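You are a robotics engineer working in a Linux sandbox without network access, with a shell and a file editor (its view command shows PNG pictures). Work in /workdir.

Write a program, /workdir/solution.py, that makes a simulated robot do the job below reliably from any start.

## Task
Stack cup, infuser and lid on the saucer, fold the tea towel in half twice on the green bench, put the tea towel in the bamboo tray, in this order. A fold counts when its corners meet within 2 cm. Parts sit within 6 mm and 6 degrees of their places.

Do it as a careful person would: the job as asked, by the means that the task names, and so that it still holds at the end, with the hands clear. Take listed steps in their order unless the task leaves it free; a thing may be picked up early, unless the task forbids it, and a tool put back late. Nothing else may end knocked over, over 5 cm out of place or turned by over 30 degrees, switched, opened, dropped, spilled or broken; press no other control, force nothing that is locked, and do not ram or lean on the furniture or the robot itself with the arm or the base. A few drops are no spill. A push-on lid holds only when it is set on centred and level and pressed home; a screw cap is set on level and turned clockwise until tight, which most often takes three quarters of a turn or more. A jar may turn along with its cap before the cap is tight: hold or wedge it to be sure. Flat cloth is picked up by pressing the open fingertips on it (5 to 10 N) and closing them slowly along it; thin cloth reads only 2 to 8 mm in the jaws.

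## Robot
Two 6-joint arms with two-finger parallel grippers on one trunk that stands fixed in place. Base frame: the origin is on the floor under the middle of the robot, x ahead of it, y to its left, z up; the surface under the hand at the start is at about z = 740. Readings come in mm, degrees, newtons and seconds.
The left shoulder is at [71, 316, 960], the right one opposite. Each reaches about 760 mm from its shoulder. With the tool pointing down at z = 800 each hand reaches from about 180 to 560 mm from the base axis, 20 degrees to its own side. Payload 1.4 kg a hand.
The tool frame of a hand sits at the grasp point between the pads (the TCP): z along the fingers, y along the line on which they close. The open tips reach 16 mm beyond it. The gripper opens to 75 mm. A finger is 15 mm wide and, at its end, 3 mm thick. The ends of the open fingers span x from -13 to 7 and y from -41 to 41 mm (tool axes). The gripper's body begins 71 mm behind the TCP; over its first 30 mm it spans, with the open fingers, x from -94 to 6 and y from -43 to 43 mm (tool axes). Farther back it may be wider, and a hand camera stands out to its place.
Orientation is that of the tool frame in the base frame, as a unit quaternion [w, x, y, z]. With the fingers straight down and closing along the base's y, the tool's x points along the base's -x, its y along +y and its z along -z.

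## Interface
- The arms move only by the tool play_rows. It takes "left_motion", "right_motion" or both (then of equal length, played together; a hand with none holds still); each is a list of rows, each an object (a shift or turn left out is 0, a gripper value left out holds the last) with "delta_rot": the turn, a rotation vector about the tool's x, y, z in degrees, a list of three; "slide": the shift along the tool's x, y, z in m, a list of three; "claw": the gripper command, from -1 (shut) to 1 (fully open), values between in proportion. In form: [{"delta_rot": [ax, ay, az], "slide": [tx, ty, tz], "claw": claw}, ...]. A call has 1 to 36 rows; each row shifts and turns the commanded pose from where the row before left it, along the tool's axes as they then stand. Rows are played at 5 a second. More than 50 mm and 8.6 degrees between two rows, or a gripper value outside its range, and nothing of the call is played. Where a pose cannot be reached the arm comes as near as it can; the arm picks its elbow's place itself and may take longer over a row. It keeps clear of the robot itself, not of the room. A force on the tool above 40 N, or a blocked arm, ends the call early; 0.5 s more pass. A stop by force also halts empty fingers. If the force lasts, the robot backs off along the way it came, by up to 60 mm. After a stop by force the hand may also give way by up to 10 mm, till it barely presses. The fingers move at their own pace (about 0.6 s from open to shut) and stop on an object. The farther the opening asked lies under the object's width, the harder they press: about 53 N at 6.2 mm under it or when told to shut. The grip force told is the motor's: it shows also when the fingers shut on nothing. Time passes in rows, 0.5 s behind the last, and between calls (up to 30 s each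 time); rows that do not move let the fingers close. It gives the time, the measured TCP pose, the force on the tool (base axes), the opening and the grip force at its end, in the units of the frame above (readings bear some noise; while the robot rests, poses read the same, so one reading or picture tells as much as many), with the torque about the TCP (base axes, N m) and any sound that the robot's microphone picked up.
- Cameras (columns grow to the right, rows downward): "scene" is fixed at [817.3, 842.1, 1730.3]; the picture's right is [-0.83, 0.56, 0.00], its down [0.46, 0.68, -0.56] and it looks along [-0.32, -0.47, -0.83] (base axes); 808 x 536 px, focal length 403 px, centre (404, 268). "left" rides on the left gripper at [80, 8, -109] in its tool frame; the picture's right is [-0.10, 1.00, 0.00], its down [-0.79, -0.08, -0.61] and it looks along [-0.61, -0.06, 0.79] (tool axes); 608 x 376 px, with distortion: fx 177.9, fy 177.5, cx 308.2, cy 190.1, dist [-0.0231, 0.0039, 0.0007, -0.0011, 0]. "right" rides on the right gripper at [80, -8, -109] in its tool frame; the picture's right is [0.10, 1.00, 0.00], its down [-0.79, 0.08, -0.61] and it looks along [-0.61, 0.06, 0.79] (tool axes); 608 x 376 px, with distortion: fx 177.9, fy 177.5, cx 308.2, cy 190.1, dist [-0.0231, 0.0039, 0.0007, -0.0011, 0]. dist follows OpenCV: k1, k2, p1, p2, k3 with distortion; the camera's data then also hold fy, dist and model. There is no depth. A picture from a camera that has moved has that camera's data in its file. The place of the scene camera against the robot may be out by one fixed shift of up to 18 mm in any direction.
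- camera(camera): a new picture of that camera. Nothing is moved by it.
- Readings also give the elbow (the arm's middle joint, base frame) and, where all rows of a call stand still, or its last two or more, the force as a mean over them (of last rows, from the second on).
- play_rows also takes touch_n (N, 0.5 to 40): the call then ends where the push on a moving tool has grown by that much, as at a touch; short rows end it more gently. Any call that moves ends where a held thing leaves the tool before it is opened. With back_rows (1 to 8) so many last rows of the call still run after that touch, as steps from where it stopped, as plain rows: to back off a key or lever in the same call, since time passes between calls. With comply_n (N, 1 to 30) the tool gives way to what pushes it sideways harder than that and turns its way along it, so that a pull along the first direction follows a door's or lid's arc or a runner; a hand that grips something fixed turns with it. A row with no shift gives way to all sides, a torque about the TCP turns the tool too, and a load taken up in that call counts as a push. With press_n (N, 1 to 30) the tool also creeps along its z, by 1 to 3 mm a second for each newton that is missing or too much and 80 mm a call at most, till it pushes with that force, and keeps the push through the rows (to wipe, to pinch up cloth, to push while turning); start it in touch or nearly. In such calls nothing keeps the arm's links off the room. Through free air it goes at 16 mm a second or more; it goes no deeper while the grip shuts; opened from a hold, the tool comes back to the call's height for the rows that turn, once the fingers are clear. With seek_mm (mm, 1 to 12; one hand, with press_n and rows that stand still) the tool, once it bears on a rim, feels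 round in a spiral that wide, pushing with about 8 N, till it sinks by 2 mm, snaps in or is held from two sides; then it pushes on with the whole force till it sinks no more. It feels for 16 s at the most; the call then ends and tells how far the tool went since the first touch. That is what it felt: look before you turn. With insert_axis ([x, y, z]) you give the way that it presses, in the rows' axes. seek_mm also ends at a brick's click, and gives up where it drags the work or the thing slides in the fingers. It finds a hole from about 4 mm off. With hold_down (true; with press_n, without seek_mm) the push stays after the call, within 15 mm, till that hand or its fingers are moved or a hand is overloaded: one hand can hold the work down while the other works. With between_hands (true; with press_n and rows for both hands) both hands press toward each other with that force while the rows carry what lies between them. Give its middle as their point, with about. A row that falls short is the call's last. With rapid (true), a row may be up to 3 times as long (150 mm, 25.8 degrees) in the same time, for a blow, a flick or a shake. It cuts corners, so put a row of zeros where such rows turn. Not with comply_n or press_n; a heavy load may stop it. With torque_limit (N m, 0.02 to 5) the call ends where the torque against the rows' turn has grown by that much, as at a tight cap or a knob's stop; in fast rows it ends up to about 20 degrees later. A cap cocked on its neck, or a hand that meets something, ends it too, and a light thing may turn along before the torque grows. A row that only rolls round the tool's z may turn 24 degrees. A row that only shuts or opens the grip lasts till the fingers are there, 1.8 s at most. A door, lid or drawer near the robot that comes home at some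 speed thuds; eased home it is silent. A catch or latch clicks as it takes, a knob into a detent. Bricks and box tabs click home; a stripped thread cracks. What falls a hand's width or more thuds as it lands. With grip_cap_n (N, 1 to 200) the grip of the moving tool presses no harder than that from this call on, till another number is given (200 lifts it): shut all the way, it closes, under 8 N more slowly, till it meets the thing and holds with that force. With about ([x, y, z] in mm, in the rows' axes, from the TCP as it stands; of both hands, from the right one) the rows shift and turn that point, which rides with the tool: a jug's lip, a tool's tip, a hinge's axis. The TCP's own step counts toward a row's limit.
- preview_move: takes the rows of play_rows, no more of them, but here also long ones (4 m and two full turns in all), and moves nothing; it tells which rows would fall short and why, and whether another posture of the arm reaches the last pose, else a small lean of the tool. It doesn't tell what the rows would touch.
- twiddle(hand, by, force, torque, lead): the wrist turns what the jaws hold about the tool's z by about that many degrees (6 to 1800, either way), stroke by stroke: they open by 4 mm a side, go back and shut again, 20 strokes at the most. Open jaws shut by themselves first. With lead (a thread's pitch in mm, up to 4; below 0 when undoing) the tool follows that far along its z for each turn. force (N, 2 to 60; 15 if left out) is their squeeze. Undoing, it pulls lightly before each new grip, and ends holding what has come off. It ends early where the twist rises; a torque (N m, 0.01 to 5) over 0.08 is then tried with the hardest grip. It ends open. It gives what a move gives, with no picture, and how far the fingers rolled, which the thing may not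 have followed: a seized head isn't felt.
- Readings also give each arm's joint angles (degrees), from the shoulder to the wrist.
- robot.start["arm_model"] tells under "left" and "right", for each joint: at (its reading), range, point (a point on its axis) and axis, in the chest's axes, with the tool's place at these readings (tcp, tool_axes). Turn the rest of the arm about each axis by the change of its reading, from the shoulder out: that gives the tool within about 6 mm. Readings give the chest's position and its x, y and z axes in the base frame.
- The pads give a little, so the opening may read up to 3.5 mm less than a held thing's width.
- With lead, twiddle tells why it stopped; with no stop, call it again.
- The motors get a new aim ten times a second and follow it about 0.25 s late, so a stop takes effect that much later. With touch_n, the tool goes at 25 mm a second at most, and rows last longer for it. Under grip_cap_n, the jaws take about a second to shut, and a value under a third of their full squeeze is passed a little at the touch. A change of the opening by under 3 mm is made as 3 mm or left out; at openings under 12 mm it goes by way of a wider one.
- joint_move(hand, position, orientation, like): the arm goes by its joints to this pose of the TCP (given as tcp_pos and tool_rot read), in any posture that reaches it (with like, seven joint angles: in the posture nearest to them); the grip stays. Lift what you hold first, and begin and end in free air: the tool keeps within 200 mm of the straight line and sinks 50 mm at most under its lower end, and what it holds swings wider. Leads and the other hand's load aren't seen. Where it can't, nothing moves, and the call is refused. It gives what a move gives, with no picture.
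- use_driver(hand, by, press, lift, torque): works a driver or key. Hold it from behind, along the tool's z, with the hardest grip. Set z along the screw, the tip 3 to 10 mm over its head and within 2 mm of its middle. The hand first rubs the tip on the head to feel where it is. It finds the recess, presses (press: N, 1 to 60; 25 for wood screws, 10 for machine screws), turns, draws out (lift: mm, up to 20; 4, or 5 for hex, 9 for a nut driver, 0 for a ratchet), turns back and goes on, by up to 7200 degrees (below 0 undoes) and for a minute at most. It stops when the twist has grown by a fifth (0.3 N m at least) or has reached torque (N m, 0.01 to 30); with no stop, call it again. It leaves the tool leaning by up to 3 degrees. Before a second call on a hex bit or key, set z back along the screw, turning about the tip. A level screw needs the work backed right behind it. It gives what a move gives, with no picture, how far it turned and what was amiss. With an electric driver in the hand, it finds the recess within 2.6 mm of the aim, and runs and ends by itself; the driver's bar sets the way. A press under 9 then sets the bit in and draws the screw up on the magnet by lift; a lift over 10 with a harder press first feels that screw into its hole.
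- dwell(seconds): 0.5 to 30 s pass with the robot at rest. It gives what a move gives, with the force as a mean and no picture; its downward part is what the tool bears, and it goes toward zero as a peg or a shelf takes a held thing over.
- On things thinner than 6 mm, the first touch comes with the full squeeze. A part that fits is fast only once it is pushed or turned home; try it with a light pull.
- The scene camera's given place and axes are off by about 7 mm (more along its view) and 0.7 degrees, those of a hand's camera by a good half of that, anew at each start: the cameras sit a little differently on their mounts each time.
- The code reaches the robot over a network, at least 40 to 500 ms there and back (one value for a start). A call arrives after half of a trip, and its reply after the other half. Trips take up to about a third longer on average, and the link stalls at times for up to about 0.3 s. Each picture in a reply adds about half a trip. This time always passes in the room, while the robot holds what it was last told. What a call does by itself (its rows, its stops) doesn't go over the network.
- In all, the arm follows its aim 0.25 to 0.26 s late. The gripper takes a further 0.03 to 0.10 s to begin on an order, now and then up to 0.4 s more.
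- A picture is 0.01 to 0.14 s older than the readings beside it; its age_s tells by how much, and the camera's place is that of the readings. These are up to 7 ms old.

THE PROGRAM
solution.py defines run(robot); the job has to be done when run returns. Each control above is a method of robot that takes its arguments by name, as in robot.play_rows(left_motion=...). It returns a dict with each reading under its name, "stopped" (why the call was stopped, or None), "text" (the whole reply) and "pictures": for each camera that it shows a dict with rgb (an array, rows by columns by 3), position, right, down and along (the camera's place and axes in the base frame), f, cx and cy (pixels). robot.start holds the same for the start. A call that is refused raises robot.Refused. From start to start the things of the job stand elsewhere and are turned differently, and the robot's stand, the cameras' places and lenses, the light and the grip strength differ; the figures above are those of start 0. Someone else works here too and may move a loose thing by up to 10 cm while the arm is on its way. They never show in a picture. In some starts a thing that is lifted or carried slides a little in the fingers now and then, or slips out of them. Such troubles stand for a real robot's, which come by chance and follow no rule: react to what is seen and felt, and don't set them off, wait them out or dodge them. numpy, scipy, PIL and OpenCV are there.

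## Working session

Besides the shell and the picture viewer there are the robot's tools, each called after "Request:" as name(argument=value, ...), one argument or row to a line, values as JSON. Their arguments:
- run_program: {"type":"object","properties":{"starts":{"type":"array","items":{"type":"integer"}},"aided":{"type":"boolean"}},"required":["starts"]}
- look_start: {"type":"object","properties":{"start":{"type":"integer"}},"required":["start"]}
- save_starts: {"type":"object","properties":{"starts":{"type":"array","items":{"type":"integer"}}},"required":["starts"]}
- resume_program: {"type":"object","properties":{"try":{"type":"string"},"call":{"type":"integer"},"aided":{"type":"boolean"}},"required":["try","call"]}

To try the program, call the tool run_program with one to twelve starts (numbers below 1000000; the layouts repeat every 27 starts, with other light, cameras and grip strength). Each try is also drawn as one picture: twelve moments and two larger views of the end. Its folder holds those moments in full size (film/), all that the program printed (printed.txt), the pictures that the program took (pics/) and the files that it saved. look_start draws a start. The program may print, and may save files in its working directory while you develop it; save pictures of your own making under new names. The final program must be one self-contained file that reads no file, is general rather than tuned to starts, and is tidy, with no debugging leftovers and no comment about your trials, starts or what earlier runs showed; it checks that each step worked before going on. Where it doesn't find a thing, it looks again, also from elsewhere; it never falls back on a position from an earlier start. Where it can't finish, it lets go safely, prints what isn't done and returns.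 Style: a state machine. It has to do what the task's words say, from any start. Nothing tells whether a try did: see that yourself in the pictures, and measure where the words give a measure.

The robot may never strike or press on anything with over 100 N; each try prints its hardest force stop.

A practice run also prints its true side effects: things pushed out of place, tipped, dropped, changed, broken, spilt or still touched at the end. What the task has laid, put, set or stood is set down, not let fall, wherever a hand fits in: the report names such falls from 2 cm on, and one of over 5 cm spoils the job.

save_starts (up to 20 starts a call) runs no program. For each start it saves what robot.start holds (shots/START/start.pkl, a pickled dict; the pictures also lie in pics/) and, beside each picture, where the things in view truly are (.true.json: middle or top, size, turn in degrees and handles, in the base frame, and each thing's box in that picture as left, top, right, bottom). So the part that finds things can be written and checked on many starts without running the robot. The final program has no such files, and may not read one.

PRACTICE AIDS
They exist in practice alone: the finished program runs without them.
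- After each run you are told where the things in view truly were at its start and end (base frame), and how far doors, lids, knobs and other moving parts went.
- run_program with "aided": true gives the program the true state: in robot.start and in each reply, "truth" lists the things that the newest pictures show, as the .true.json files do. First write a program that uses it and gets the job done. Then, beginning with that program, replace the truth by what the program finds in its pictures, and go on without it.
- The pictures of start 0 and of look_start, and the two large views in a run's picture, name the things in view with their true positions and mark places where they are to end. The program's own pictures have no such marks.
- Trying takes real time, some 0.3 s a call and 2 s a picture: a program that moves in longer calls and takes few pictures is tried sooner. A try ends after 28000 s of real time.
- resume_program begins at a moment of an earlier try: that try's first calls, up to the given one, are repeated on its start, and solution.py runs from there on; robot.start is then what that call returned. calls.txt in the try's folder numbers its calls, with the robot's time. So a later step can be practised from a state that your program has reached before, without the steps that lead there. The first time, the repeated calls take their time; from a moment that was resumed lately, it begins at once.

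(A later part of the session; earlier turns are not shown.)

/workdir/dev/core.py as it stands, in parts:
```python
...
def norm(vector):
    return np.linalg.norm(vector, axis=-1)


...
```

```bash
cd /workdir; sed -n 400,785p solution.py
```

```text
    points, onward = [], []
    for a, b in zip(corners, np.roll(corners, -1, axis=0)):
        steps = np.arange(margin + spacing / 2, norm(b - a) - margin, spacing)[:, None]
        points.append(a + steps * unit(b - a))
        onward.append(a + (steps + 1) * unit(b - a))
    return np.vstack(points), np.vstack(onward)


def rectangle(half, height=0.0):
    return np.array([[sx * half[0], sy * half[1], height]
                     for sx, sy in ((-1, -1), (1, -1), (1, 1), (-1, 1))], float)


def level_pose(x, y, yaw):
    return Pose(np.array([x, y, BENCH_Z]), rot_z(yaw))


def off_bench(rays, view, bench):
    """By what angle, in radians, a camera's rays pass outside the bench."""
    corners = view.inverse().apply(bench.apply(rectangle(BENCH_HALF)))
    return (rays @ unit(np.cross(corners, np.roll(corners, -1, axis=0))).T).max(1)


class Plan:
    """A regular grid over the bench, on which pictures are laid as if seen from above."""

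    def __init__(self, middle, half, cell):
        self.cell = cell
        self.xs = middle[0] + np.arange(-half[0], half[0] + cell, cell)
        self.ys = middle[1] + np.arange(-half[1], half[1] + cell, cell)
        self.xy = np.stack(np.meshgrid(self.xs, self.ys, indexing="ij"), -1)

    def pixels(self, picture, height):
        level = np.full(self.xy.shape[:2] + (1,), BENCH_Z + height)
        return picture.project(np.concatenate([self.xy, level], -1))

    def mean(self, pictures, colour, height):
        """How much of a colour the pictures that see a place show there."""
        hits, seen = 0.0, 1e-3
        for picture in pictures:
            pixels = self.pixels(picture, height)
            clear = sample(picture.clear, pixels)
            hits, seen = hits + clear * sample(getattr(picture, colour), pixels), seen + clear
        return hits / seen

    def best(self, score):
        index = np.unravel_index(np.argmax(score), score.shape)
        return self.xy[index].copy(), float(score[index])

    def box_sum(self, values, half):
        size = tuple(2 * int(round(h / self.cell)) + 1 for h in half[::-1])
        return cv2.boxFilter(values, -1, size, normalize=False, borderType=cv2.BORDER_CONSTANT)


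# ---------------------------------------------------------------------------- calibration

class Calibration:
    """A Kalman filter over the errors of both arms, of the cameras, and the bench's place.

    For each arm: joint offsets (6), joint give per N m (4), base shift (3), base tilt (2),
    camera shift (3) and camera turn (3). Then the scene camera's twist and the bench."""

    PART = {"left": np.arange(21), "right": np.arange(21, 42), "scene": np.arange(42, 48)}
    BENCH = np.arange(48, 51)
    ARM_MEAN = np.r_[np.zeros(6), 0.05, 0.02, 0.35, 0.55, np.zeros(4), -0.6, np.zeros(6)]
    ARM_SPREAD = np.r_[0.7, 0.8, 0.8, 3, 2, 2, 0.03, 0.08, 0.15, 0.3, 12, 8, 5, 0.15, 0.2,
                       3, 3, 3, 0.3, 0.3, 0.3]
    ARM_DRIFT = np.r_[[0.02] * 6, np.zeros(4), [0.15] * 3, np.zeros(8)]
    POSE_NOISE = np.r_[[0.6] * 3, [0.07] * 3, [0.5, 0.5, 0.01]]

    def __init__(self, bench):
        self.x = np.r_[self.ARM_MEAN, self.ARM_MEAN, np.zeros(6), bench, 0.0]
        spread = np.r_[self.ARM_SPREAD, self.ARM_SPREAD, [11] * 3, [0.5] * 3, 30, 30, 1.0]
        self.P = np.diag(spread ** 2)
        for shared, sigma in (([13, 34], 0.3), ([14, 35], 0.6)):
            self.P[np.ix_(shared, shared)] += sigma ** 2

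    @property
    def bench(self):
        return level_pose(*self.x[self.BENCH])

    def error(self, hand, q, part=None, torques=None):
        """The rigid motion that takes the tool from where it is read to where it is."""
        part = self.x[self.PART[hand]] if part is None else part
        torques = gravity_torques(hand, q) if torques is None else torques
        bent = q + part[:6] + np.r_[0, part[6:10] * torques, 0]
        tilt = turn([part[13], part[14], 0])
        base = Pose(SHOULDER[hand] - tilt @ SHOULDER[hand] + part[10:13], tilt)
        return base @ forward(hand, bent)[0] @ forward(hand, q)[0].inverse()

    def true_pose(self, hand, read):
        return self.error(hand, inverse(hand, read)[0]) @ read

    def read_pose(self, hand, true):
        read = true
        for _ in range(3):
            read = self.error(hand, inverse(hand, read)[0]).inverse() @ true
        return read

    def mount(self, hand, part=None):
        part = self.x[self.PART[hand]] if part is None else part
        return CAMERA_MOUNT[hand].nudged(part[15:21])

    def knows_mount(self, hand):
        index = self.PART[hand][15:18]
        return self.P[index, index].sum() < 0.5

    def camera(self, name, read):
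        """The camera's true pose as a function of its share of the state."""
        if name == "scene":
            return read.nudged
        q = inverse(name, read)[0]
        torques = gravity_torques(name, q)
        return lambda part: self.error(name, q, part, torques) @ read @ self.mount(name, part)

    def absorb(self, index, H, spread, local, information):
        """Take in the optimum of a fit over local quantities H x with the given prior spread."""
        gain = self.P[:, index] @ H.T @ np.linalg.inv(spread)
        after = np.linalg.inv(np.linalg.inv(spread) + information)
        self.x = self.x + gain @ local
        self.P = self.P - gain @ (spread - after) @ gain.T

    def fit_bench(self, name, read, picture):
        """Refine the state so that the bench's edges lie where the picture shows them."""
        share, camera = self.PART[name], self.camera(name, read)
        if name != "scene":
            self.P[share, share] += self.ARM_DRIFT ** 2
        pose, bench = camera(self.x[share]), self.x[self.BENCH]
        index = np.r_[share, self.BENCH]
        H = np.zeros((9, len(index)))
        H[:6, :-3] = jacobian(lambda part: pose.twist_to(camera(part)), self.x[share])[1]
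        H[6:, -3:] = np.eye(3)
        spread = H @ self.P[np.ix_(index, index)] @ H.T + np.diag(self.POSE_NOISE ** 2)
        rim, onward = outline(rectangle(BENCH_HALF), 12.0, 10.0)
        local, doubt = np.zeros(9), np.sqrt(np.trace(spread[3:6, 3:6]))
        if doubt > 0.5:
            picture.hide_beam(5 + int(6 * doubt))
            rays = picture.bench_border()

            def beyond(y):
                angles = off_bench(rays, pose.nudged(y), level_pose(*(bench + y[6:])))
                return picture.focal[0] * angles

            for scale in (20, 10, 5, 2, 1):
                local = robust_fit(beyond, local, 0, np.linalg.inv(spread), scale)[0]
        for reach, scale in ((8, 1.2), (3, 0.6)):
            frame = level_pose(*(bench + local[6:]))
            rows, pixels, normal = picture.edges(frame.apply(rim), frame.apply(onward), reach,
                                                 picture.green, pose.nudged(local), reach > 4)
            if len(rows) < 20:
                picture.pose = pose
                return

            def residuals(y):
                points = level_pose(*(bench + y[6:])).apply(rim[rows])
                return ((picture.project(points, pose.nudged(y)) - pixels) * normal).sum(1)

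            local, information = robust_fit(residuals, local, 0, np.linalg.inv(spread), scale, 6)
        if np.mean(abs(residuals(local)) < 1.2) > 0.6:
            self.absorb(index, H, spread, local, information)
        picture.pose = camera(self.x[share])

    def belied_by(self, picture):
        """Whether a picture from well above shows the bench where it should not be."""
        outside = picture.focal[0] * off_bench(picture.bench_border(), picture.pose, self.bench) > 3
        return picture.pose.p[2] > BENCH_Z + 250 and outside.sum() > 14

    def forget(self, hand):
        """Drop what was learnt about an arm's joints and base."""
        index = self.PART[hand][:15]
        self.P[index] = self.P[:, index] = 0
        self.x[index], self.P[index, index] = self.ARM_MEAN[:15], self.ARM_SPREAD[:15] ** 2

    def fit_fingers(self, hand, picture, opening):
        """Refine the camera's mount so that the empty fingers lie where the picture shows them."""
        points, onward = [], []
        for a, b in (*zip(FINGER_OUTER, FINGER_OUTER[1:]), FINGER_INNER):
            steps = a + np.linspace(0.15, 0.85, 8)[:, None] * (b - a) + [0, opening / 2, 0]
            for side in (1, -1):
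                points.append(steps * [1, side, 1])
                onward.append((steps + side * unit(b - a)) * [1, side, 1])
        points, onward = np.vstack(points), np.vstack(onward)
        index = self.PART[hand][15:21]
        spread = self.P[np.ix_(index, index)] + np.diag([0.4] * 3 + [0.02] * 3) ** 2
        prior, mount = np.linalg.inv(spread), self.mount(hand)
        finger = (picture.foreign * (1 - picture.blue) * (1 - picture.teal)
                  * ramp(picture.dark, -0.45, -0.2))
        shifts = lattice([10, 10, 10], 1.0)
        score = picture.edginess(picture.project(points - shifts[:, None], mount),
                                 picture.across(points, onward, mount)[1], finger).mean(1)
        score *= np.exp(-0.008 * (shifts @ prior[:3, :3] * shifts).sum(1))
        local = np.r_[shifts[np.argmax(score)], 0, 0, 0]
        for scale in (1.0, 0.5):
            rows, pixels, normal = picture.edges(points, onward, 2, finger, mount.nudged(local))
            if len(rows) < 0.6 * len(points):
                return

            def residuals(y):
                return ((picture.project(points[rows], mount.nudged(y)) - pixels) * normal).sum(1)

            local, information = robust_fit(residuals, local, 0, prior, scale)
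        self.absorb(index, np.eye(6), spread, local, information / 3)


def find_bench(picture):
    """The middle of the bench, roughly, from a picture that shows most of it."""
    plan = Plan((500, 0), (900, 1300), 8.0)
    pixels = plan.pixels(picture, 0)
    green = sample(picture.green, pixels)
    return plan.best(plan.box_sum(green - 0.25 * sample(picture.clear, pixels), BENCH_HALF))[0]


# ---------------------------------------------------------------------------- the tea set

def rings(*circles, step=1):
    return np.vstack([radius * CIRCLE[::step] + height * UP for radius, height in circles])


def upright(point):
    return Pose(np.array(point, float), np.eye(3))


def slant(pose):
    return np.degrees(np.arccos(np.clip(pose.R[2, 2], -1, 1)))


class Part:
    """A round part. Its pose has the origin in the middle of its foot and z along its axis.

    seat: the height of its foot in the finished stack. entry: how far it goes into the part
    under it. profile: (radius, height) of its outside, from the foot up. patches: (colour, points)
    that it shows from above, with x leading away from the camera. mouth: the colour and radius
    of its opening."""

    def __init__(self, name, seat, entry, colour, profile, patches, mouth=None):
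        self.name, self.seat, self.entry = name, seat, entry
        self.colour, self.mouth = colour, mouth
        self.radius, self.height = np.max(profile, axis=0)
        self.profile = np.array([(0, 0), *profile, (0, self.height)], float)
        self.hull = rings(*profile, step=3)
        around = (self.radius + 9) * CIRCLE[::4]
        around[:, 2] = (around[:, 0] > 0) * max(z for r, z in profile if r > 0.7 * self.radius)
        self.patches = [(colour, 1, points) for colour, points in patches]
        self.patches.append((patches[0][0], 0, around))

    def likeness(self, pictures, places, level):
        """For each place, from 0 to 1, how much the pictures show this part standing there."""
        score = np.ones(len(places))
        for colour, wanted, points in self.patches:
            hits, seen = np.full(len(places), 0.02), np.full(len(places), 0.1)
            for picture in pictures:
                away = unit(places - picture.pose.p[:2])
                axes = np.stack([away, away[:, ::-1] * [-1, 1]], 1)
                xy = places[:, None] + np.einsum("sk,pkd->psd", points[:, :2], axes)
                z = np.broadcast_to(level + points[:, 2:], xy.shape[:2] + (1,))
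                pixels = picture.project(np.concatenate([xy, z], -1))
                clear = sample(picture.clear, pixels)
                match = 1 - abs(wanted - sample(getattr(picture, colour), pixels))
                hits += (clear * match).mean(1)
                seen += clear.mean(1)
            score *= hits / seen
        return score

    def search(self, pictures, places, level=BENCH_Z):
        """The likeliest of some places for the part to stand at, and its likeness there."""
        middles = np.c_[places, np.full(len(places), level + 0.7 * self.height)]
        bare = [sample(picture.green * picture.clear, picture.project(middles))
                for picture in pictures]
        places = places[np.mean(bare, axis=0) <= max(0.6, np.min(bare))]
        score = self.likeness(pictures, places, level)
        return upright([*places[np.argmax(score)], level]), score.max()

    def silhouette(self, eye):
        """The points at which an eye sees the part end, and the outline's ways there."""
        corners, sides = self.profile, np.diff(self.profile, axis=0)
        out, rise = (sides[:, ::-1] * [1, -1]).T
        level = rise * eye[2] - out * corners[:-1, 0] - rise * corners[:-1, 1]
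        facing = (out[:, None] * (CIRCLE @ eye) + level[:, None] > 0).astype(int)
        points, along = [], []
        for (radius, height), sense in zip(corners[1:], np.diff(facing, axis=0)):
            some = np.flatnonzero(sense)[::max(1, round(24 / radius))]
            points.append(radius * CIRCLE[some] + height * UP)
            along.append(sense[some, None] * np.cross(UP, CIRCLE[some]))
        for corner, side, cosine in zip(corners, sides, -level / (out * norm(eye[:2]) + 1e-9)):
            for sense in (1, -1) if abs(cosine) < 1 else ():
                axes = np.array([towards(heading(eye) + sense * np.degrees(np.arccos(cosine))), UP])
                steps = np.arange(1.5, norm(side) - 1, 2.5)[:, None]
                points.append((corner + steps * unit(side)) @ axes)
                along.append(np.tile(sense * unit(side) @ axes, (len(steps), 1)))
        points, along = np.vstack(points), np.vstack(along)
        rays = points + np.arange(1.5, 2 * self.radius, 1.5)[:, None, None] * unit(eye - points)
        solid = np.interp(rays[..., 2], corners[:, 1], corners[:, 0], left=0, right=0)
        shown = (norm(rays[..., :2]) > solid - 0.3).all(0)
        return points[shown], along[shown]

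    def lines(self, pictures, pose):
        """The lines that the part would show: for each its picture, its points, points a little
        farther along, and the map of the colour that lies inside it."""
        seated = abs(pose.p[2] - BENCH_Z - self.seat) < min(8, self.seat / 2)
        for picture in pictures:
            eye = pose.inverse().apply(picture.pose.p)
            lines = [(self.colour, *self.silhouette(eye))]
            if self.mouth and eye[2] > self.height + 10:
                lines.append((self.mouth[0], rings((self.mouth[1], self.height)),
                              np.cross(UP, CIRCLE)))
            for colour, points, along in lines:
                shown = picture.sees(pose.apply(points)) > 0.5
                shown &= points[:, 2] >= seated * self.entry
                if shown.any():
                    yield picture, points[shown], (points + along)[shown], getattr(picture, colour)

    def align(self, pictures, pose, sideways, upward):
        """Shift a pose, by up to so much, to where the part's lines meet the strongest edges."""
        limits = np.array([sideways, sideways, upward])
        shifts = lattice(limits, 1.5)
        score = np.ones(len(shifts))
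        for picture, points, onward, inside in self.lines(pictures, pose):
            normal = picture.across(pose.apply(points), pose.apply(onward))[1]
            pixels = picture.project(pose.apply(points) + shifts[:, None])
            score += picture.edginess(pixels, normal, inside).sum(1)
        return pose.shifted(shifts[np.argmax(score * (1 - 0.04 * norm(shifts / limits) ** 2))])

    def fit(self, pictures, pose, sideways, upward, tilt):
        """Refine a pose, which may be off by about so much, on the part's edges.

        Returns the pose and the share of the lines in view that bears it out."""
        prior = np.diag((np.array([sideways, sideways, upward, tilt, tilt, 0.01]) / 2) ** -2)
        middle = upright(0.7 * self.height * UP)

        def moved(twist):
            return (pose @ middle).nudged(twist) @ middle.inverse()

        def residuals(twist):
            return np.concatenate([
                ((picture.project(moved(twist).apply(points)) - pixels) * normal).sum(1)
                for picture, points, pixels, normal in found])

        twist = pose.twist_to(self.align(pictures, pose, sideways, upward))
        for reach, scale in ((3, 1.5), (2, 1.0), (2, 0.6)):
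            found, seen, guess = [], 0, moved(twist)
            for picture, points, onward, inside in self.lines(pictures, guess):
                rows, *edges = picture.edges(guess.apply(points), guess.apply(onward), reach,
                                             inside, strict=False)
                found.append((picture, points[rows], *edges))
                seen += len(points)
            if sum(len(edges[1]) for edges in found) < 12:
                return pose, 0.0
            twist = robust_fit(residuals, twist, 0, prior, scale)[0]
        return moved(twist), (abs(residuals(twist)) < 1).sum() / seen

    def hide(self, pictures, pose):
        for picture in pictures:
            if (picture.pose.inverse().apply(pose.apply(self.hull))[:, 2] > 10).all():
                picture.hide(pose.apply(self.hull), 1)


SAUCER = Part("saucer", 0.0, 0.0, "teal", [(34, 0), (60, 13), (62.2, 16), (62, 17)],
              [("teal", rings((55, 14), (44, 10), step=4))])
CUP = Part("cup", 5.0, 12.0, "teal", [(31, 0), (34, 7), (36, 35), (36, 72)],
           [("warm", rings((22, 72), (8, 72), step=8)),
            ("teal", np.vstack([34 * CIRCLE[24:49:4] + z * UP for z in (35, 50, 65)]))],
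           ("warm", 32.5))
INFUSER = Part("infuser", 33.0, 44.0, "foreign",
               [(24.4, 0), (26.5, 3), (29.3, 44), (36, 44), (36, 47), (29.3, 47), (29.2, 58)],
               [("grey", rings((31, 46), step=4)), ("grey", rings((16, 58), step=8))],
               ("dark", 26.3))
LID = Part("lid", 84.5, 6.5, "teal",
           [(25, 0), (25, 6.5), (31, 6.5), (31, 9.5), (20, 13), (8.5, 15), (8.5, 29), (5.5, 31)],
           [("teal", rings((25, 8), (13, 12), step=6))])
STACK = (SAUCER, CUP, INFUSER, LID)
HANDLE = np.array([[45, 0, 57], [54, 0, 56], [60, 0, 47], [61, 0, 36], [55, 0, 24], [45, 0, 18]])


def find_handle(pictures, cup):
    """The heading of the cup's handle. The cup's body has to be hidden in the pictures."""
    angles = np.arange(0, 360, 5)
    points = np.array([cup.apply(HANDLE @ rot_z(angle).T) for angle in angles])
    score = sum(picture.sees(points) * (sample(picture.teal, picture.project(points)) - 0.4)
                for picture in pictures).sum(1)
    return angles[np.argmax(gaussian_filter1d(score, 1.0, mode="wrap"))]


# ---------------------------------------------------------------------------- towel and tray

# The towel's check repeats after so many mm, and is at its lightest so far inward of the side.
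CHECK_PERIOD, FIRST_CHECK = 39.5, 18.0
```

```bash
cd /workdir; awk 'length>100{print FILENAME": "FNR": "length}' solution.py; python3 -c "import solution" && cp solution.py dev/bak/solution_161.py && cp -r src dev/bak/src_161; diff dev/bak/solution_159.py solution.py
```

```text
1410c1410
< SWING_TIME = 2.5
---
> SWING_TIME, HANG_CLEAR = 2.5, 25.0
1745,1756c1745,1746
<     def lay_first(self):
<         """Lay the towel down folded, and draw its top layer on until the ledge shows under it.
< 
<         If the top layer's side has come down tucked under, lift the towel and lay it anew."""
<         way, paths = self.plan_laying(self.first_ways())
<         self.lift(stretch(paths, (0, 1, 2)))
<         for lifts_left in (2, 1, 0):
<             self.lower(paths)
<             ledges = self.ledges(way)
<             if not lifts_left or all(TUCKED[0] < ledge < TUCKED[1] for ledge in ledges.values()):
<                 break
<             self.lift(stretch(paths, (10, 9, 8, 7, 6, 2)))
---
>     def uncover(self, way, paths, ledges):
>         """Draw the top layer on until the ledge shows under it. Returns whether it does."""
1761c1751
<                 break
---
>                 return True
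1766a1757,1775
>         return min(ledges.values(), default=LEDGE) > LEDGE / 4
> 
>     def lay_first(self):
>         """Lay the towel down folded, with the ledge uncovered.
> 
>         If a layer's side has come down tucked under, lift the towel well clear and lay it anew."""
>         way, paths = self.plan_laying(self.first_ways())
>         self.lift(stretch(paths, (0, 1, 2)))
>         for lifts_left in (2, 1, 0):
>             self.lower(paths)
>             ledges = self.ledges(way)
>             flat = all(TUCKED[0] < ledge < TUCKED[1] for ledge in ledges.values())
>             uncovered = (flat or not lifts_left) and self.uncover(way, paths, ledges)
>             if uncovered or not lifts_left:
>                 break
>             self.lift(stretch(paths, (10, 9, 8, 7, 6, 2)))
>             self.body.step({hand: HANG_CLEAR * UP for hand in HANDS}, 60)
>             self.body.rest(SWING_TIME / 2)
>             self.body.lead(stretch(paths, [2]), speed=40)
2045a2055
>         self.done.discard(FOLDING)
```

Request:
run_program(
  starts=[236,237,238,239,240,241,242,243,244,245,246,247],
)

```text
start 236: the program ran to its end; ended at 286 s after 298 calls; force stops 0; side effects: none; picture: runs/161_start236/film.png
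truly, at the start (base frame, mm): saucer middle [359.0, 265.0, 748.0], turned -102.0 degrees; infuser cup middle [213.0, 267.0, 776.0], turned 76.0 degrees; steel infuser middle [640.0, 184.0, 769.0], turned 113.0 degrees; cup lid middle [363.0, 417.0, 755.0], turned -109.0 degrees; tea towel middle [378.0, -42.0, 741.0], its own corners [[211.0, -260.0, 741.0], [521.0, -279.0, 741.0], [547.0, 178.0, 741.0], [234.0, 194.0, 743.0]], 99% lying open; green bench top [495.0, -50.0, 740.0], turned -90.0 degrees; linen tray top [345.0, -420.0, 745.0], turned -90.0 degrees
truly, at the end (base frame, mm): saucer middle [359.0, 265.0, 748.0], turned -102.0 degrees; infuser cup middle [362.0, 279.0, 781.0], turned 78.0 degrees; steel infuser middle [359.0, 265.0, 802.0], turned 119.0 degrees; cup lid middle [358.0, 265.0, 840.0], turned -136.0 degrees; tea towel middle [337.0, -420.0, 749.0], its own corners [[439.0, -341.0, 746.0], [436.0, -339.0, 751.0], [442.0, -335.0, 749.0], [439.0, -336.0, 748.0]], 26% lying open; green bench top [495.0, -50.0, 740.0], turned -90.0 degrees; linen tray top [345.0, -420.0, 745.0], turned -90.0 degrees; bamboo tray middle [345.0, -420.0, 755.0], turned -90.0 degrees
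find_parts: the cup is not to be seen
seat_part: the arm stopped (stopped in row 5 (left hand): the held thing left the tool; the commanded pose is now the measured one)
done: stack the tea set
done: fold the towel twice
done: put the towel in the tray

start 237: the program ran to its end; ended at 426 s after 324 calls; force stops 0; side effects: none; picture: runs/161_start237/film.png
truly, at the start (base frame, mm): saucer middle [493.0, 241.0, 748.0], turned -91.0 degrees; infuser cup middle [328.0, 221.0, 776.0], turned -2.0 degrees; steel infuser middle [675.0, 129.0, 769.0], turned 106.0 degrees; cup lid middle [557.0, 397.0, 755.0], turned 39.0 degrees; tea towel middle [460.0, -95.0, 741.0], its own corners [[305.0, -322.0, 741.0], [616.0, -324.0, 741.0], [617.0, 134.0, 741.0], [303.0, 133.0, 743.0]], 100% lying open; green bench top [595.0, -100.0, 740.0], turned -90.0 degrees; linen tray top [445.0, -470.0, 745.0], turned -90.0 degrees
truly, at the end (base frame, mm): saucer middle [493.0, 241.0, 748.0], turned -91.0 degrees; infuser cup middle [508.0, 240.0, 781.0], turned 2.0 degrees; steel infuser middle [493.0, 241.0, 802.0], turned 95.0 degrees; cup lid middle [493.0, 241.0, 840.0], turned 21.0 degrees; tea towel middle [447.0, -470.0, 750.0], its own corners [[548.0, -401.0, 746.0], [554.0, -400.0, 751.0], [560.0, -401.0, 749.0], [551.0, -400.0, 748.0]], 25% lying open; green bench top [595.0, -100.0, 740.0], turned -90.0 degrees; linen tray top [445.0, -470.0, 745.0], turned -90.0 degrees; bamboo tray middle [445.0, -470.0, 755.0], turned -90.0 degrees
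second_fold: the pinch did not take the towel well
second_fold: the pinch did not take the towel well
done: stack the tea set
done: fold the towel twice
done: put the towel in the tray

start 238: the program ran to its end; ended at 312 s after 259 calls; force stops 0; side effects: none; picture: runs/161_start238/film.png
truly, at the start (base frame, mm): saucer middle [382.0, 490.0, 748.0], turned 90.0 degrees; infuser cup middle [291.0, 305.0, 776.0], turned 139.0 degrees; steel infuser middle [534.0, 354.0, 769.0], turned 4.0 degrees; cup lid middle [660.0, 500.0, 755.0], turned 4.0 degrees; tea towel middle [459.0, 31.0, 741.0], its own corners [[253.0, -151.0, 741.0], [554.0, -229.0, 741.0], [668.0, 214.0, 741.0], [363.0, 291.0, 743.0]], 99% lying open; green bench top [545.0, 0.0, 740.0], turned -90.0 degrees; linen tray top [395.0, -370.0, 745.0], turned -90.0 degrees; bamboo tray middle [395.0, -370.0, 755.0], turned -90.0 degrees
truly, at the end (base frame, mm): saucer middle [382.0, 490.0, 748.0], turned 90.0 degrees; infuser cup middle [367.0, 491.0, 781.0], turned -180.0 degrees; steel infuser middle [381.0, 490.0, 802.0], turned 26.0 degrees; cup lid middle [381.0, 490.0, 840.0], turned 17.0 degrees; tea towel middle [390.0, -361.0, 749.0], its own corners [[493.0, -281.0, 746.0], [497.0, -294.0, 751.0], [499.0, -278.0, 749.0], [499.0, -279.0, 748.0]], 26% lying open; green bench top [545.0, 0.0, 740.0], turned -90.0 degrees; linen tray top [395.0, -370.0, 745.0], turned -90.0 degrees; bamboo tray middle [395.0, -370.0, 755.0], turned -90.0 degrees
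done: stack the tea set
done: fold the towel twice
done: put the towel in the tray

start 239: the program ran to its end; ended at 588 s after 447 calls; force stops 0; side effects: none; picture: runs/161_start239/film.png
truly, at the start (base frame, mm): saucer middle [557.0, 174.0, 748.0], turned -101.0 degrees; infuser cup middle [374.0, 231.0, 776.0], turned -69.0 degrees; steel infuser middle [737.0, 51.0, 769.0], turned -79.0 degrees; cup lid middle [531.0, 325.0, 755.0], turned 115.0 degrees; tea towel middle [510.0, -145.0, 741.0], its own corners [[355.0, -372.0, 741.0], [666.0, -374.0, 741.0], [667.0, 84.0, 741.0], [353.0, 83.0, 743.0]], 100% lying open; green bench top [645.0, -150.0, 740.0], turned -90.0 degrees; linen tray top [495.0, -520.0, 745.0], turned -90.0 degrees; bamboo tray middle [495.0, -520.0, 755.0], turned -90.0 degrees
truly, at the end (base frame, mm): saucer middle [557.0, 174.0, 748.0], turned -101.0 degrees; infuser cup middle [572.0, 174.0, 781.0], turned 1.0 degrees; steel infuser middle [559.0, 175.0, 802.0], turned -88.0 degrees; cup lid middle [560.0, 174.0, 840.0], turned 98.0 degrees; tea towel middle [496.0, -529.0, 750.0], its own corners [[612.0, -486.0, 746.0], [616.0, -478.0, 750.0], [621.0, -471.0, 747.0], [618.0, -472.0, 746.0]], 24% lying open; green bench top [645.0, -150.0, 740.0], turned -90.0 degrees; linen tray top [495.0, -520.0, 745.0], turned -90.0 degrees; bamboo tray middle [495.0, -520.0, 755.0], turned -90.0 degrees
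take_part: the cup is not where it was
second_fold: the pinch did not take the towel well
second_fold: the pinch did not take the towel well
second_fold: the pinch did not take the towel well
done: stack the tea set
done: fold the towel twice
done: put the towel in the tray

start 240: the program ran to its end; ended at 283 s after 294 calls; force stops 0; side effects: none; picture: runs/161_start240/film.png
truly, at the start (base frame, mm): saucer middle [469.0, 238.0, 748.0], turned -87.0 degrees; infuser cup middle [326.0, 282.0, 776.0], turned -116.0 degrees; steel infuser middle [615.0, 227.0, 769.0], turned -52.0 degrees; cup lid middle [602.0, 385.0, 755.0], turned 53.0 degrees; tea towel middle [445.0, -90.0, 741.0], its own corners [[290.0, -316.0, 741.0], [601.0, -319.0, 741.0], [602.0, 138.0, 741.0], [288.0, 138.0, 743.0]], 100% lying open; green bench top [595.0, -100.0, 740.0], turned -90.0 degrees; linen tray top [445.0, -470.0, 745.0], turned -90.0 degrees
truly, at the end (base frame, mm): saucer middle [469.0, 238.0, 748.0], turned -87.0 degrees; infuser cup middle [463.0, 224.0, 781.0], turned -118.0 degrees; steel infuser middle [470.0, 237.0, 802.0], turned -53.0 degrees; cup lid middle [471.0, 236.0, 840.0], turned 35.0 degrees; tea towel middle [449.0, -462.0, 749.0], its own corners [[553.0, -395.0, 746.0], [561.0, -407.0, 751.0], [568.0, -392.0, 749.0], [566.0, -393.0, 747.0]], 26% lying open; green bench top [595.0, -100.0, 740.0], turned -90.0 degrees; linen tray top [445.0, -470.0, 745.0], turned -90.0 degrees; bamboo tray middle [445.0, -470.0, 755.0], turned -90.0 degrees
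seat_part: the infuser is not where it was
done: stack the tea set
done: fold the towel twice
done: put the towel in the tray

start 241: the program ran to its end; ended at 333 s after 283 calls; force stops 0; side effects: none; picture: runs/161_start241/film.png
truly, at the start (base frame, mm): saucer middle [457.0, 272.0, 748.0], turned -63.0 degrees; infuser cup middle [269.0, 379.0, 776.0], turned 77.0 degrees; steel infuser middle [635.0, 170.0, 769.0], turned -73.0 degrees; cup lid middle [646.0, 341.0, 755.0], turned 5.0 degrees; tea towel middle [387.0, -21.0, 741.0], its own corners [[240.0, -252.0, 741.0], [550.0, -245.0, 741.0], [537.0, 213.0, 741.0], [223.0, 202.0, 743.0]], 99% lying open; green bench top [545.0, -50.0, 740.0], turned -90.0 degrees; linen tray top [395.0, -420.0, 745.0], turned -90.0 degrees; bamboo tray middle [395.0, -420.0, 755.0], turned -90.0 degrees
truly, at the end (base frame, mm): saucer middle [457.0, 272.0, 748.0], turned -63.0 degrees; infuser cup middle [464.0, 283.0, 781.0], turned 66.0 degrees; steel infuser middle [455.0, 271.0, 802.0], turned -63.0 degrees; cup lid middle [454.0, 270.0, 840.0], turned 28.0 degrees; tea towel middle [396.0, -420.0, 749.0], its own corners [[507.0, -359.0, 746.0], [511.0, -358.0, 751.0], [516.0, -352.0, 749.0], [512.0, -352.0, 748.0]], 26% lying open; green bench top [545.0, -50.0, 740.0], turned -90.0 degrees; linen tray top [395.0, -420.0, 745.0], turned -90.0 degrees; bamboo tray middle [395.0, -420.0, 755.0], turned -90.0 degrees
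done: stack the tea set
done: fold the towel twice
done: put the towel in the tray

start 242: the program ran to its end; ended at 308 s after 265 calls; force stops 0; side effects: none; picture: runs/161_start242/film.png
truly, at the start (base frame, mm): saucer middle [366.0, 341.0, 748.0], turned 89.0 degrees; infuser cup middle [212.0, 256.0, 776.0], turned -48.0 degrees; steel infuser middle [593.0, 196.0, 769.0], turned -65.0 degrees; cup lid middle [615.0, 346.0, 755.0], turned 19.0 degrees; tea towel middle [336.0, -110.0, 741.0], its own corners [[178.0, -334.0, 741.0], [488.0, -341.0, 741.0], [497.0, 116.0, 741.0], [183.0, 120.0, 743.0]], 99% lying open; green bench top [495.0, -100.0, 740.0], turned -90.0 degrees; linen tray top [345.0, -470.0, 745.0], turned -90.0 degrees; bamboo tray middle [345.0, -470.0, 755.0], turned -90.0 degrees
truly, at the end (base frame, mm): saucer middle [366.0, 341.0, 748.0], turned 89.0 degrees; infuser cup middle [379.0, 342.0, 781.0], turned 6.0 degrees; steel infuser middle [366.0, 342.0, 802.0], turned -46.0 degrees; cup lid middle [366.0, 342.0, 840.0], turned 22.0 degrees; tea towel middle [343.0, -464.0, 749.0], its own corners [[448.0, -391.0, 746.0], [448.0, -400.0, 751.0], [458.0, -386.0, 750.0], [454.0, -387.0, 748.0]], 27% lying open; green bench top [495.0, -100.0, 740.0], turned -90.0 degrees; linen tray top [345.0, -470.0, 745.0], turned -90.0 degrees; bamboo tray middle [345.0, -470.0, 755.0], turned -90.0 degrees
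done: stack the tea set
done: fold the towel twice
done: put the towel in the tray

start 243: the program ran to its end; ended at 362 s after 272 calls; force stops 0; side effects: none; picture: runs/161_start243/film.png
truly, at the start (base frame, mm): saucer middle [477.0, 398.0, 748.0], turned -87.0 degrees; infuser cup middle [308.0, 425.0, 776.0], turned 109.0 degrees; steel infuser middle [432.0, 558.0, 769.0], turned 110.0 degrees; cup lid middle [693.0, 327.0, 755.0], turned -67.0 degrees; tea towel middle [421.0, 46.0, 741.0], its own corners [[256.0, -173.0, 741.0], [566.0, -190.0, 741.0], [589.0, 267.0, 741.0], [275.0, 281.0, 743.0]], 99% lying open; green bench top [595.0, 50.0, 740.0], turned -90.0 degrees; linen tray top [445.0, -320.0, 745.0], turned -90.0 degrees; bamboo tray middle [445.0, -320.0, 755.0], turned -90.0 degrees
truly, at the end (base frame, mm): saucer middle [477.0, 398.0, 748.0], turned -87.0 degrees; infuser cup middle [477.0, 413.0, 781.0], turned 93.0 degrees; steel infuser middle [478.0, 398.0, 802.0], turned 89.0 degrees; cup lid middle [479.0, 398.0, 840.0], turned -56.0 degrees; tea towel middle [453.0, -316.0, 749.0], its own corners [[566.0, -259.0, 746.0], [569.0, -261.0, 751.0], [574.0, -254.0, 749.0], [571.0, -253.0, 748.0]], 25% lying open; green bench top [595.0, 50.0, 740.0], turned -90.0 degrees; linen tray top [445.0, -320.0, 745.0], turned -90.0 degrees; bamboo tray middle [445.0, -320.0, 755.0], turned -90.0 degrees
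done: stack the tea set
done: fold the towel twice
done: put the towel in the tray

start 244: the program ran to its end; ended at 392 s after 263 calls; force stops 0; side effects: none; picture: runs/161_start244/film.png
truly, at the start (base frame, mm): saucer middle [372.0, 409.0, 748.0], turned 120.0 degrees; infuser cup middle [217.0, 299.0, 776.0], turned 70.0 degrees; steel infuser middle [336.0, 251.0, 769.0], turned 128.0 degrees; cup lid middle [661.0, 382.0, 755.0], turned 94.0 degrees; tea towel middle [337.0, -52.0, 741.0], its own corners [[176.0, -274.0, 741.0], [487.0, -285.0, 741.0], [500.0, 172.0, 741.0], [186.0, 180.0, 743.0]], 99% lying open; green bench top [495.0, -50.0, 740.0], turned -90.0 degrees; linen tray top [345.0, -420.0, 745.0], turned -90.0 degrees; bamboo tray middle [345.0, -420.0, 755.0], turned -90.0 degrees
truly, at the end (base frame, mm): saucer middle [372.0, 409.0, 748.0], turned 120.0 degrees; infuser cup middle [378.0, 422.0, 781.0], turned 62.0 degrees; steel infuser middle [370.0, 411.0, 802.0], turned 158.0 degrees; cup lid middle [371.0, 411.0, 840.0], turned 106.0 degrees; tea towel middle [345.0, -421.0, 749.0], its own corners [[457.0, -359.0, 746.0], [447.0, -356.0, 752.0], [462.0, -349.0, 748.0], [458.0, -348.0, 746.0]], 26% lying open; green bench top [495.0, -50.0, 740.0], turned -90.0 degrees; linen tray top [345.0, -420.0, 745.0], turned -90.0 degrees; bamboo tray middle [345.0, -420.0, 755.0], turned -90.0 degrees
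done: stack the tea set
done: fold the towel twice
done: put the towel in the tray

start 245: the program ran to its end; ended at 297 s after 316 calls; force stops 0; side effects: none; picture: runs/161_start245/film.png
truly, at the start (base frame, mm): saucer middle [454.0, 390.0, 748.0], turned -82.0 degrees; infuser cup middle [258.0, 361.0, 776.0], turned -133.0 degrees; steel infuser middle [590.0, 336.0, 769.0], turned 100.0 degrees; cup lid middle [391.0, 543.0, 755.0], turned -126.0 degrees; tea towel middle [424.0, 60.0, 741.0], its own corners [[269.0, -166.0, 741.0], [579.0, -169.0, 741.0], [582.0, 288.0, 741.0], [268.0, 288.0, 743.0]], 98% lying open; green bench top [545.0, 50.0, 740.0], turned -90.0 degrees; linen tray top [395.0, -320.0, 745.0], turned -90.0 degrees; bamboo tray middle [395.0, -320.0, 755.0], turned -90.0 degrees
truly, at the end (base frame, mm): saucer middle [454.0, 390.0, 748.0], turned -82.0 degrees; infuser cup middle [443.0, 383.0, 781.0], turned -149.0 degrees; steel infuser middle [455.0, 390.0, 802.0], turned 109.0 degrees; cup lid middle [456.0, 390.0, 840.0], turned -153.0 degrees; tea towel middle [391.0, -322.0, 749.0], its own corners [[499.0, -254.0, 746.0], [497.0, -249.0, 751.0], [503.0, -248.0, 749.0], [502.0, -249.0, 748.0]], 25% lying open; green bench top [545.0, 50.0, 740.0], turned -90.0 degrees; linen tray top [395.0, -320.0, 745.0], turned -90.0 degrees; bamboo tray middle [395.0, -320.0, 755.0], turned -90.0 degrees
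done: stack the tea set
done: fold the towel twice
done: put the towel in the tray

start 246: the program ran to its end; ended at 313 s after 289 calls; force stops 0; side effects: none; picture: runs/161_start246/film.png
truly, at the start (base frame, mm): saucer middle [475.0, 334.0, 748.0], turned -93.0 degrees; infuser cup middle [268.0, 405.0, 776.0], turned 66.0 degrees; steel infuser middle [715.0, 350.0, 769.0], turned -149.0 degrees; cup lid middle [452.0, 471.0, 755.0], turned 133.0 degrees; tea towel middle [471.0, 16.0, 741.0], its own corners [[325.0, -216.0, 741.0], [636.0, -207.0, 741.0], [619.0, 250.0, 741.0], [305.0, 238.0, 743.0]], 99% lying open; green bench top [545.0, 0.0, 740.0], turned -90.0 degrees; linen tray top [395.0, -370.0, 745.0], turned -90.0 degrees; bamboo tray middle [395.0, -370.0, 755.0], turned -90.0 degrees
truly, at the end (base frame, mm): saucer middle [475.0, 334.0, 748.0], turned -93.0 degrees; infuser cup middle [477.0, 348.0, 781.0], turned 79.0 degrees; steel infuser middle [475.0, 333.0, 802.0], turned -164.0 degrees; cup lid middle [474.0, 334.0, 840.0], turned 114.0 degrees; tea towel middle [392.0, -376.0, 749.0], its own corners [[495.0, -302.0, 746.0], [501.0, -312.0, 751.0], [504.0, -298.0, 749.0], [500.0, -299.0, 748.0]], 25% lying open; green bench top [545.0, 0.0, 740.0], turned -90.0 degrees; linen tray top [395.0, -370.0, 745.0], turned -90.0 degrees; bamboo tray middle [395.0, -370.0, 755.0], turned -90.0 degrees
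take_part: the cup is not where it was
find_parts: the cup is not to be seen
done: stack the tea set
done: fold the towel twice
done: put the towel in the tray

start 247: the program ran to its end; ended at 348 s after 317 calls; force stops 0; side effects: none; picture: runs/161_start247/film.png
truly, at the start (base frame, mm): saucer middle [438.0, 134.0, 748.0], turned 90.0 degrees; infuser cup middle [281.0, 247.0, 776.0], turned 86.0 degrees; steel infuser middle [660.0, 63.0, 769.0], turned 37.0 degrees; cup lid middle [560.0, 215.0, 755.0], turned -119.0 degrees; tea towel middle [385.0, -203.0, 741.0], its own corners [[236.0, -434.0, 741.0], [547.0, -428.0, 741.0], [536.0, 30.0, 741.0], [222.0, 21.0, 743.0]], 98% lying open; green bench top [545.0, -200.0, 740.0], turned -90.0 degrees; linen tray top [395.0, -570.0, 745.0], turned -90.0 degrees
truly, at the end (base frame, mm): saucer middle [438.0, 134.0, 748.0], turned 90.0 degrees; infuser cup middle [439.0, 148.0, 781.0], turned 89.0 degrees; steel infuser middle [438.0, 133.0, 802.0], turned 50.0 degrees; cup lid middle [438.0, 134.0, 840.0], turned -132.0 degrees; tea towel middle [397.0, -575.0, 750.0], its own corners [[490.0, -495.0, 746.0], [501.0, -496.0, 750.0], [512.0, -491.0, 746.0], [491.0, -493.0, 748.0]], 26% lying open; green bench top [545.0, -200.0, 740.0], turned -90.0 degrees; linen tray top [395.0, -570.0, 745.0], turned -90.0 degrees; bamboo tray middle [395.0, -570.0, 755.0], turned -90.0 degrees
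done: stack the tea set
done: fold the towel twice
done: put the towel in the tray
```

```bash
cd /workdir; python3 - <<'E'
import numpy as np,itertools
C={236:[[439,-341,746],[436,-339,751],[442,-335,749],[439,-336,748]],
237:[[548,-401,746],[554,-400,751],[560,-401,749],[551,-400,748]],
238:[[493,-281,746],[497,-294,751],[499,-278,749],[499,-279,748]],
239:[[612,-486,746],[616,-478,750],[621,-471,747],[618,-472,746]],
240:[[553,-395,746],[561,-407,751],[568,-392,749],[566,-393,747]],
241:[[507,-359,746],[511,-358,751],[516,-352,749],[512,-352,748]],
242:[[448,-391,746],[448,-400,751],[458,-386,750],[454,-387,748]],
243:[[566,-259,746],[569,-261,751],[574,-254,749],[571,-253,748]],
244:[[457,-359,746],[447,-356,752],[462,-349,748],[458,-348,746]],
245:[[499,-254,746],[497,-249,751],[503,-248,749],[502,-249,748]],
246:[[495,-302,746],[501,-312,751],[504,-298,749],[500,-299,748]],
247:[[490,-495,746],[501,-496,750],[512,-491,746],[491,-493,748]]}
for k,c in C.items(): print(k,round(max(np.linalg.norm(np.subtract(a,b)) for a,b in itertools.combinations(c,2)),1))
E
python3 /tmp/ends.py 161; cat /tmp/ends.py | head -20
```

```text
236 7.5
237 12.4
238 16.2
239 17.5
240 16.7
241 11.8
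242 17.2
243 9.9
244 17.0
245 7.8
246 14.5
247 22.4
import sys,glob,json;sys.path.insert(0,'/workdir/dev')
from tutil import *
import core
ims=[]
for d in sorted(sum([glob.glob(f'/workdir/runs/{r}_start*') for r in sys.argv[1:]],[])):
    f=sorted(glob.glob(d+'/pics/*_right.png'))[-1];im=cv2.imread(f)[...,::-1][::-1,::-1]
    im=im[150:340,250:440]
    im=np.ascontiguousarray(np.clip(cv2.resize(im,None,fx=1.35,fy=1.35,interpolation=cv2.INTER_CUBIC)*1.2,0,255).astype(np.uint8));cv2.putText(im,d.split('start')[-1],(5,14),0,.5,(255,255,0),1);ims.append(im)
grid(ims,6)
```

View /tmp/a.png

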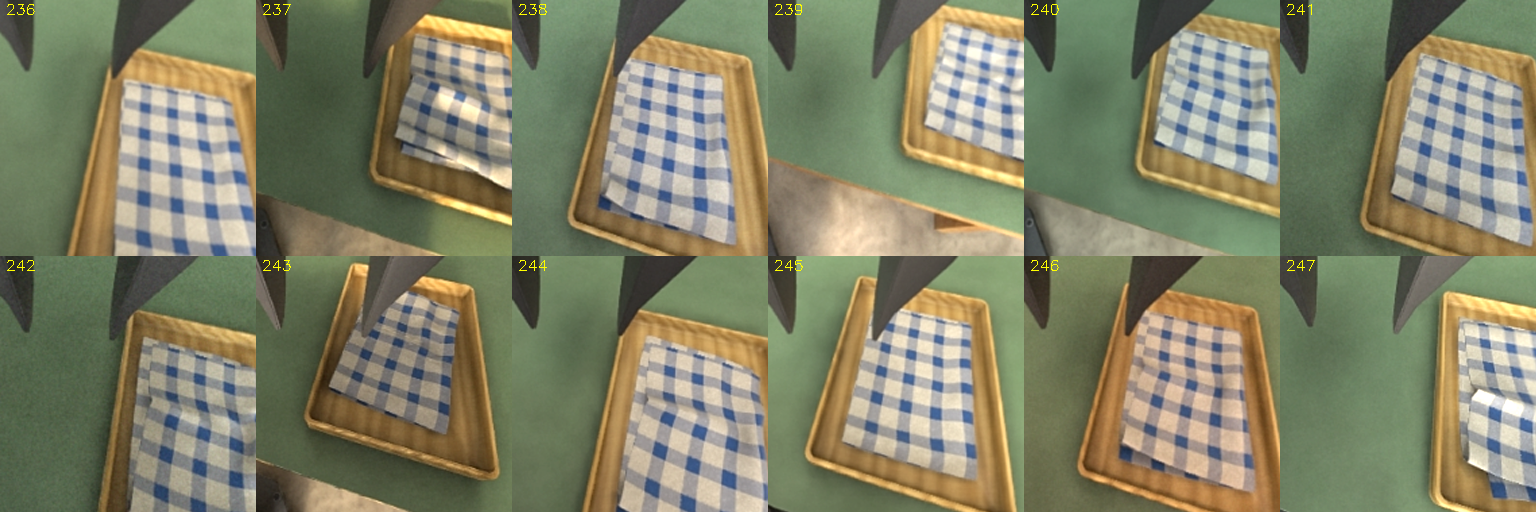

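```bash
cd /workdir; cmp solution.py runs/161_start247/solution.py && echo same; grep -n -E "open\(|pickle|import |truth|note\(|sys\." solution.py; python3 - <<'E'
import cv2,glob,numpy as np
out=[]
for s,(a,b) in (('236',(4,34)),('240',(18,36))):
    fs=[f for f in sorted(glob.glob(f'runs/161_start{s}/pics/*_left.png'))][a:b]
    ims=[]
    for f in fs[:30]:
        im=cv2.resize(np.ascontiguousarray(cv2.imread(f)[::-1,::-1][60:330,150:470]),(192,162));cv2.putText(im,s+' '+f.split('/')[-1][:3],(3,14),0,.45,(0,255,255),1);ims.append(im)
    while len(ims)%10: ims.append(np.zeros_like(ims[0]))
    out+=[np.hstack(ims[i:i+10]) for i in range(0,len(ims),10)]
cv2.imwrite('/tmp/a.png',np.vstack(out))
E
```

```text
same
7:from collections import Counter, namedtuple
8:from itertools import product
10:import cv2
11:import numpy as np
12:from scipy.ndimage import gaussian_filter1d, uniform_filter1d
13:from scipy.spatial.transform import Rotation
```

View /tmp/a.png

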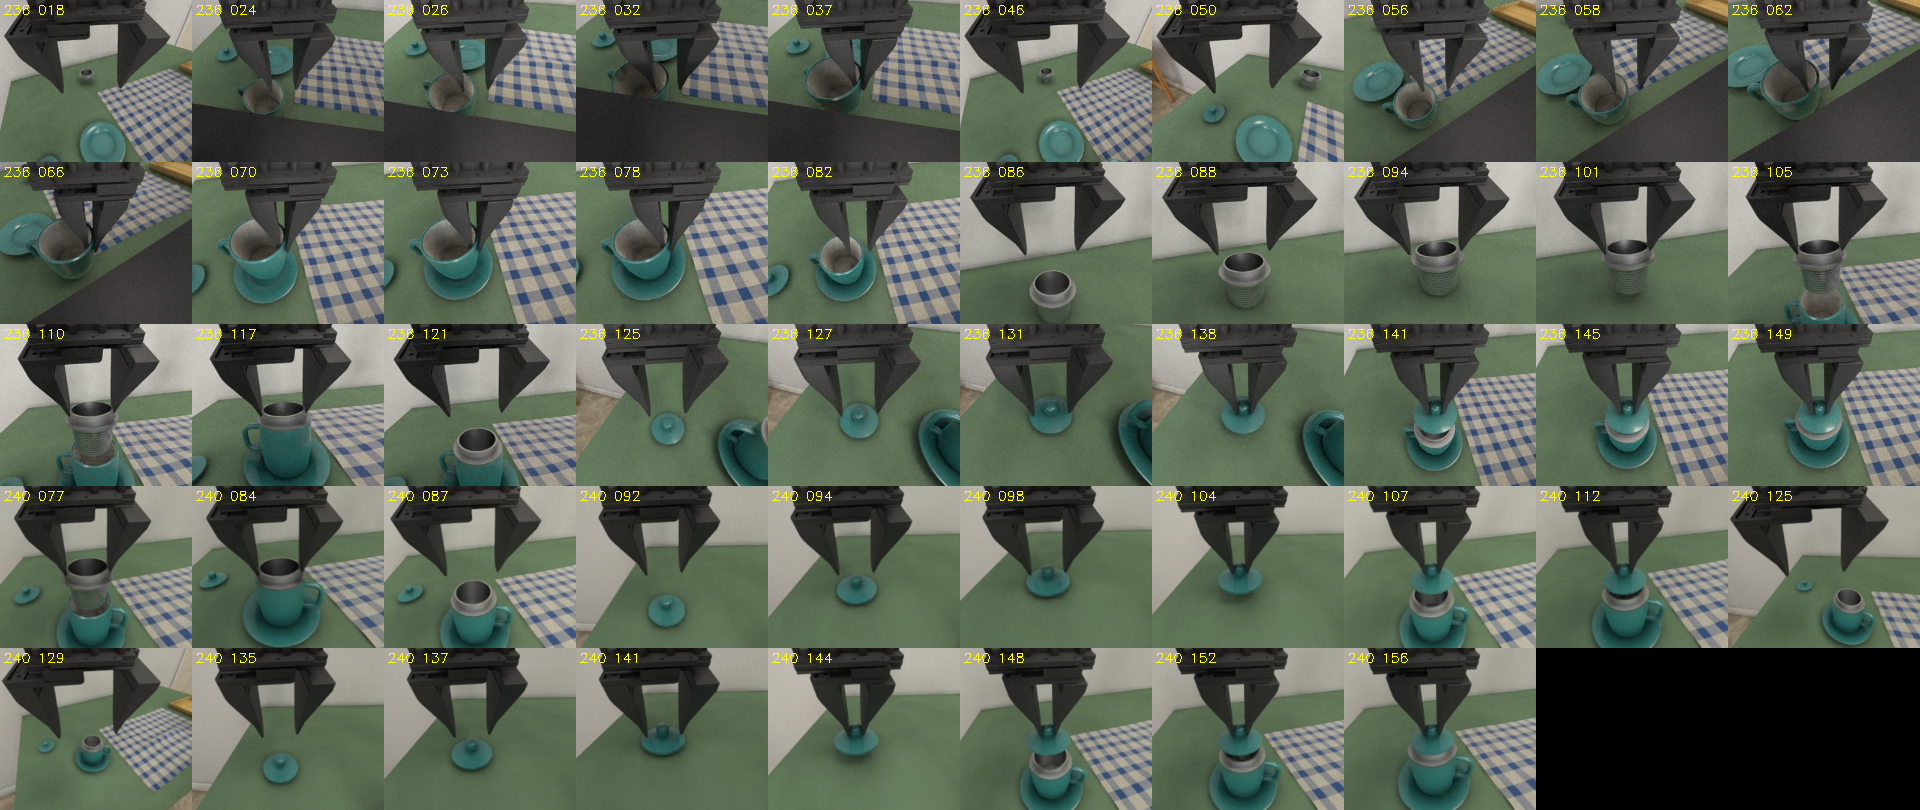

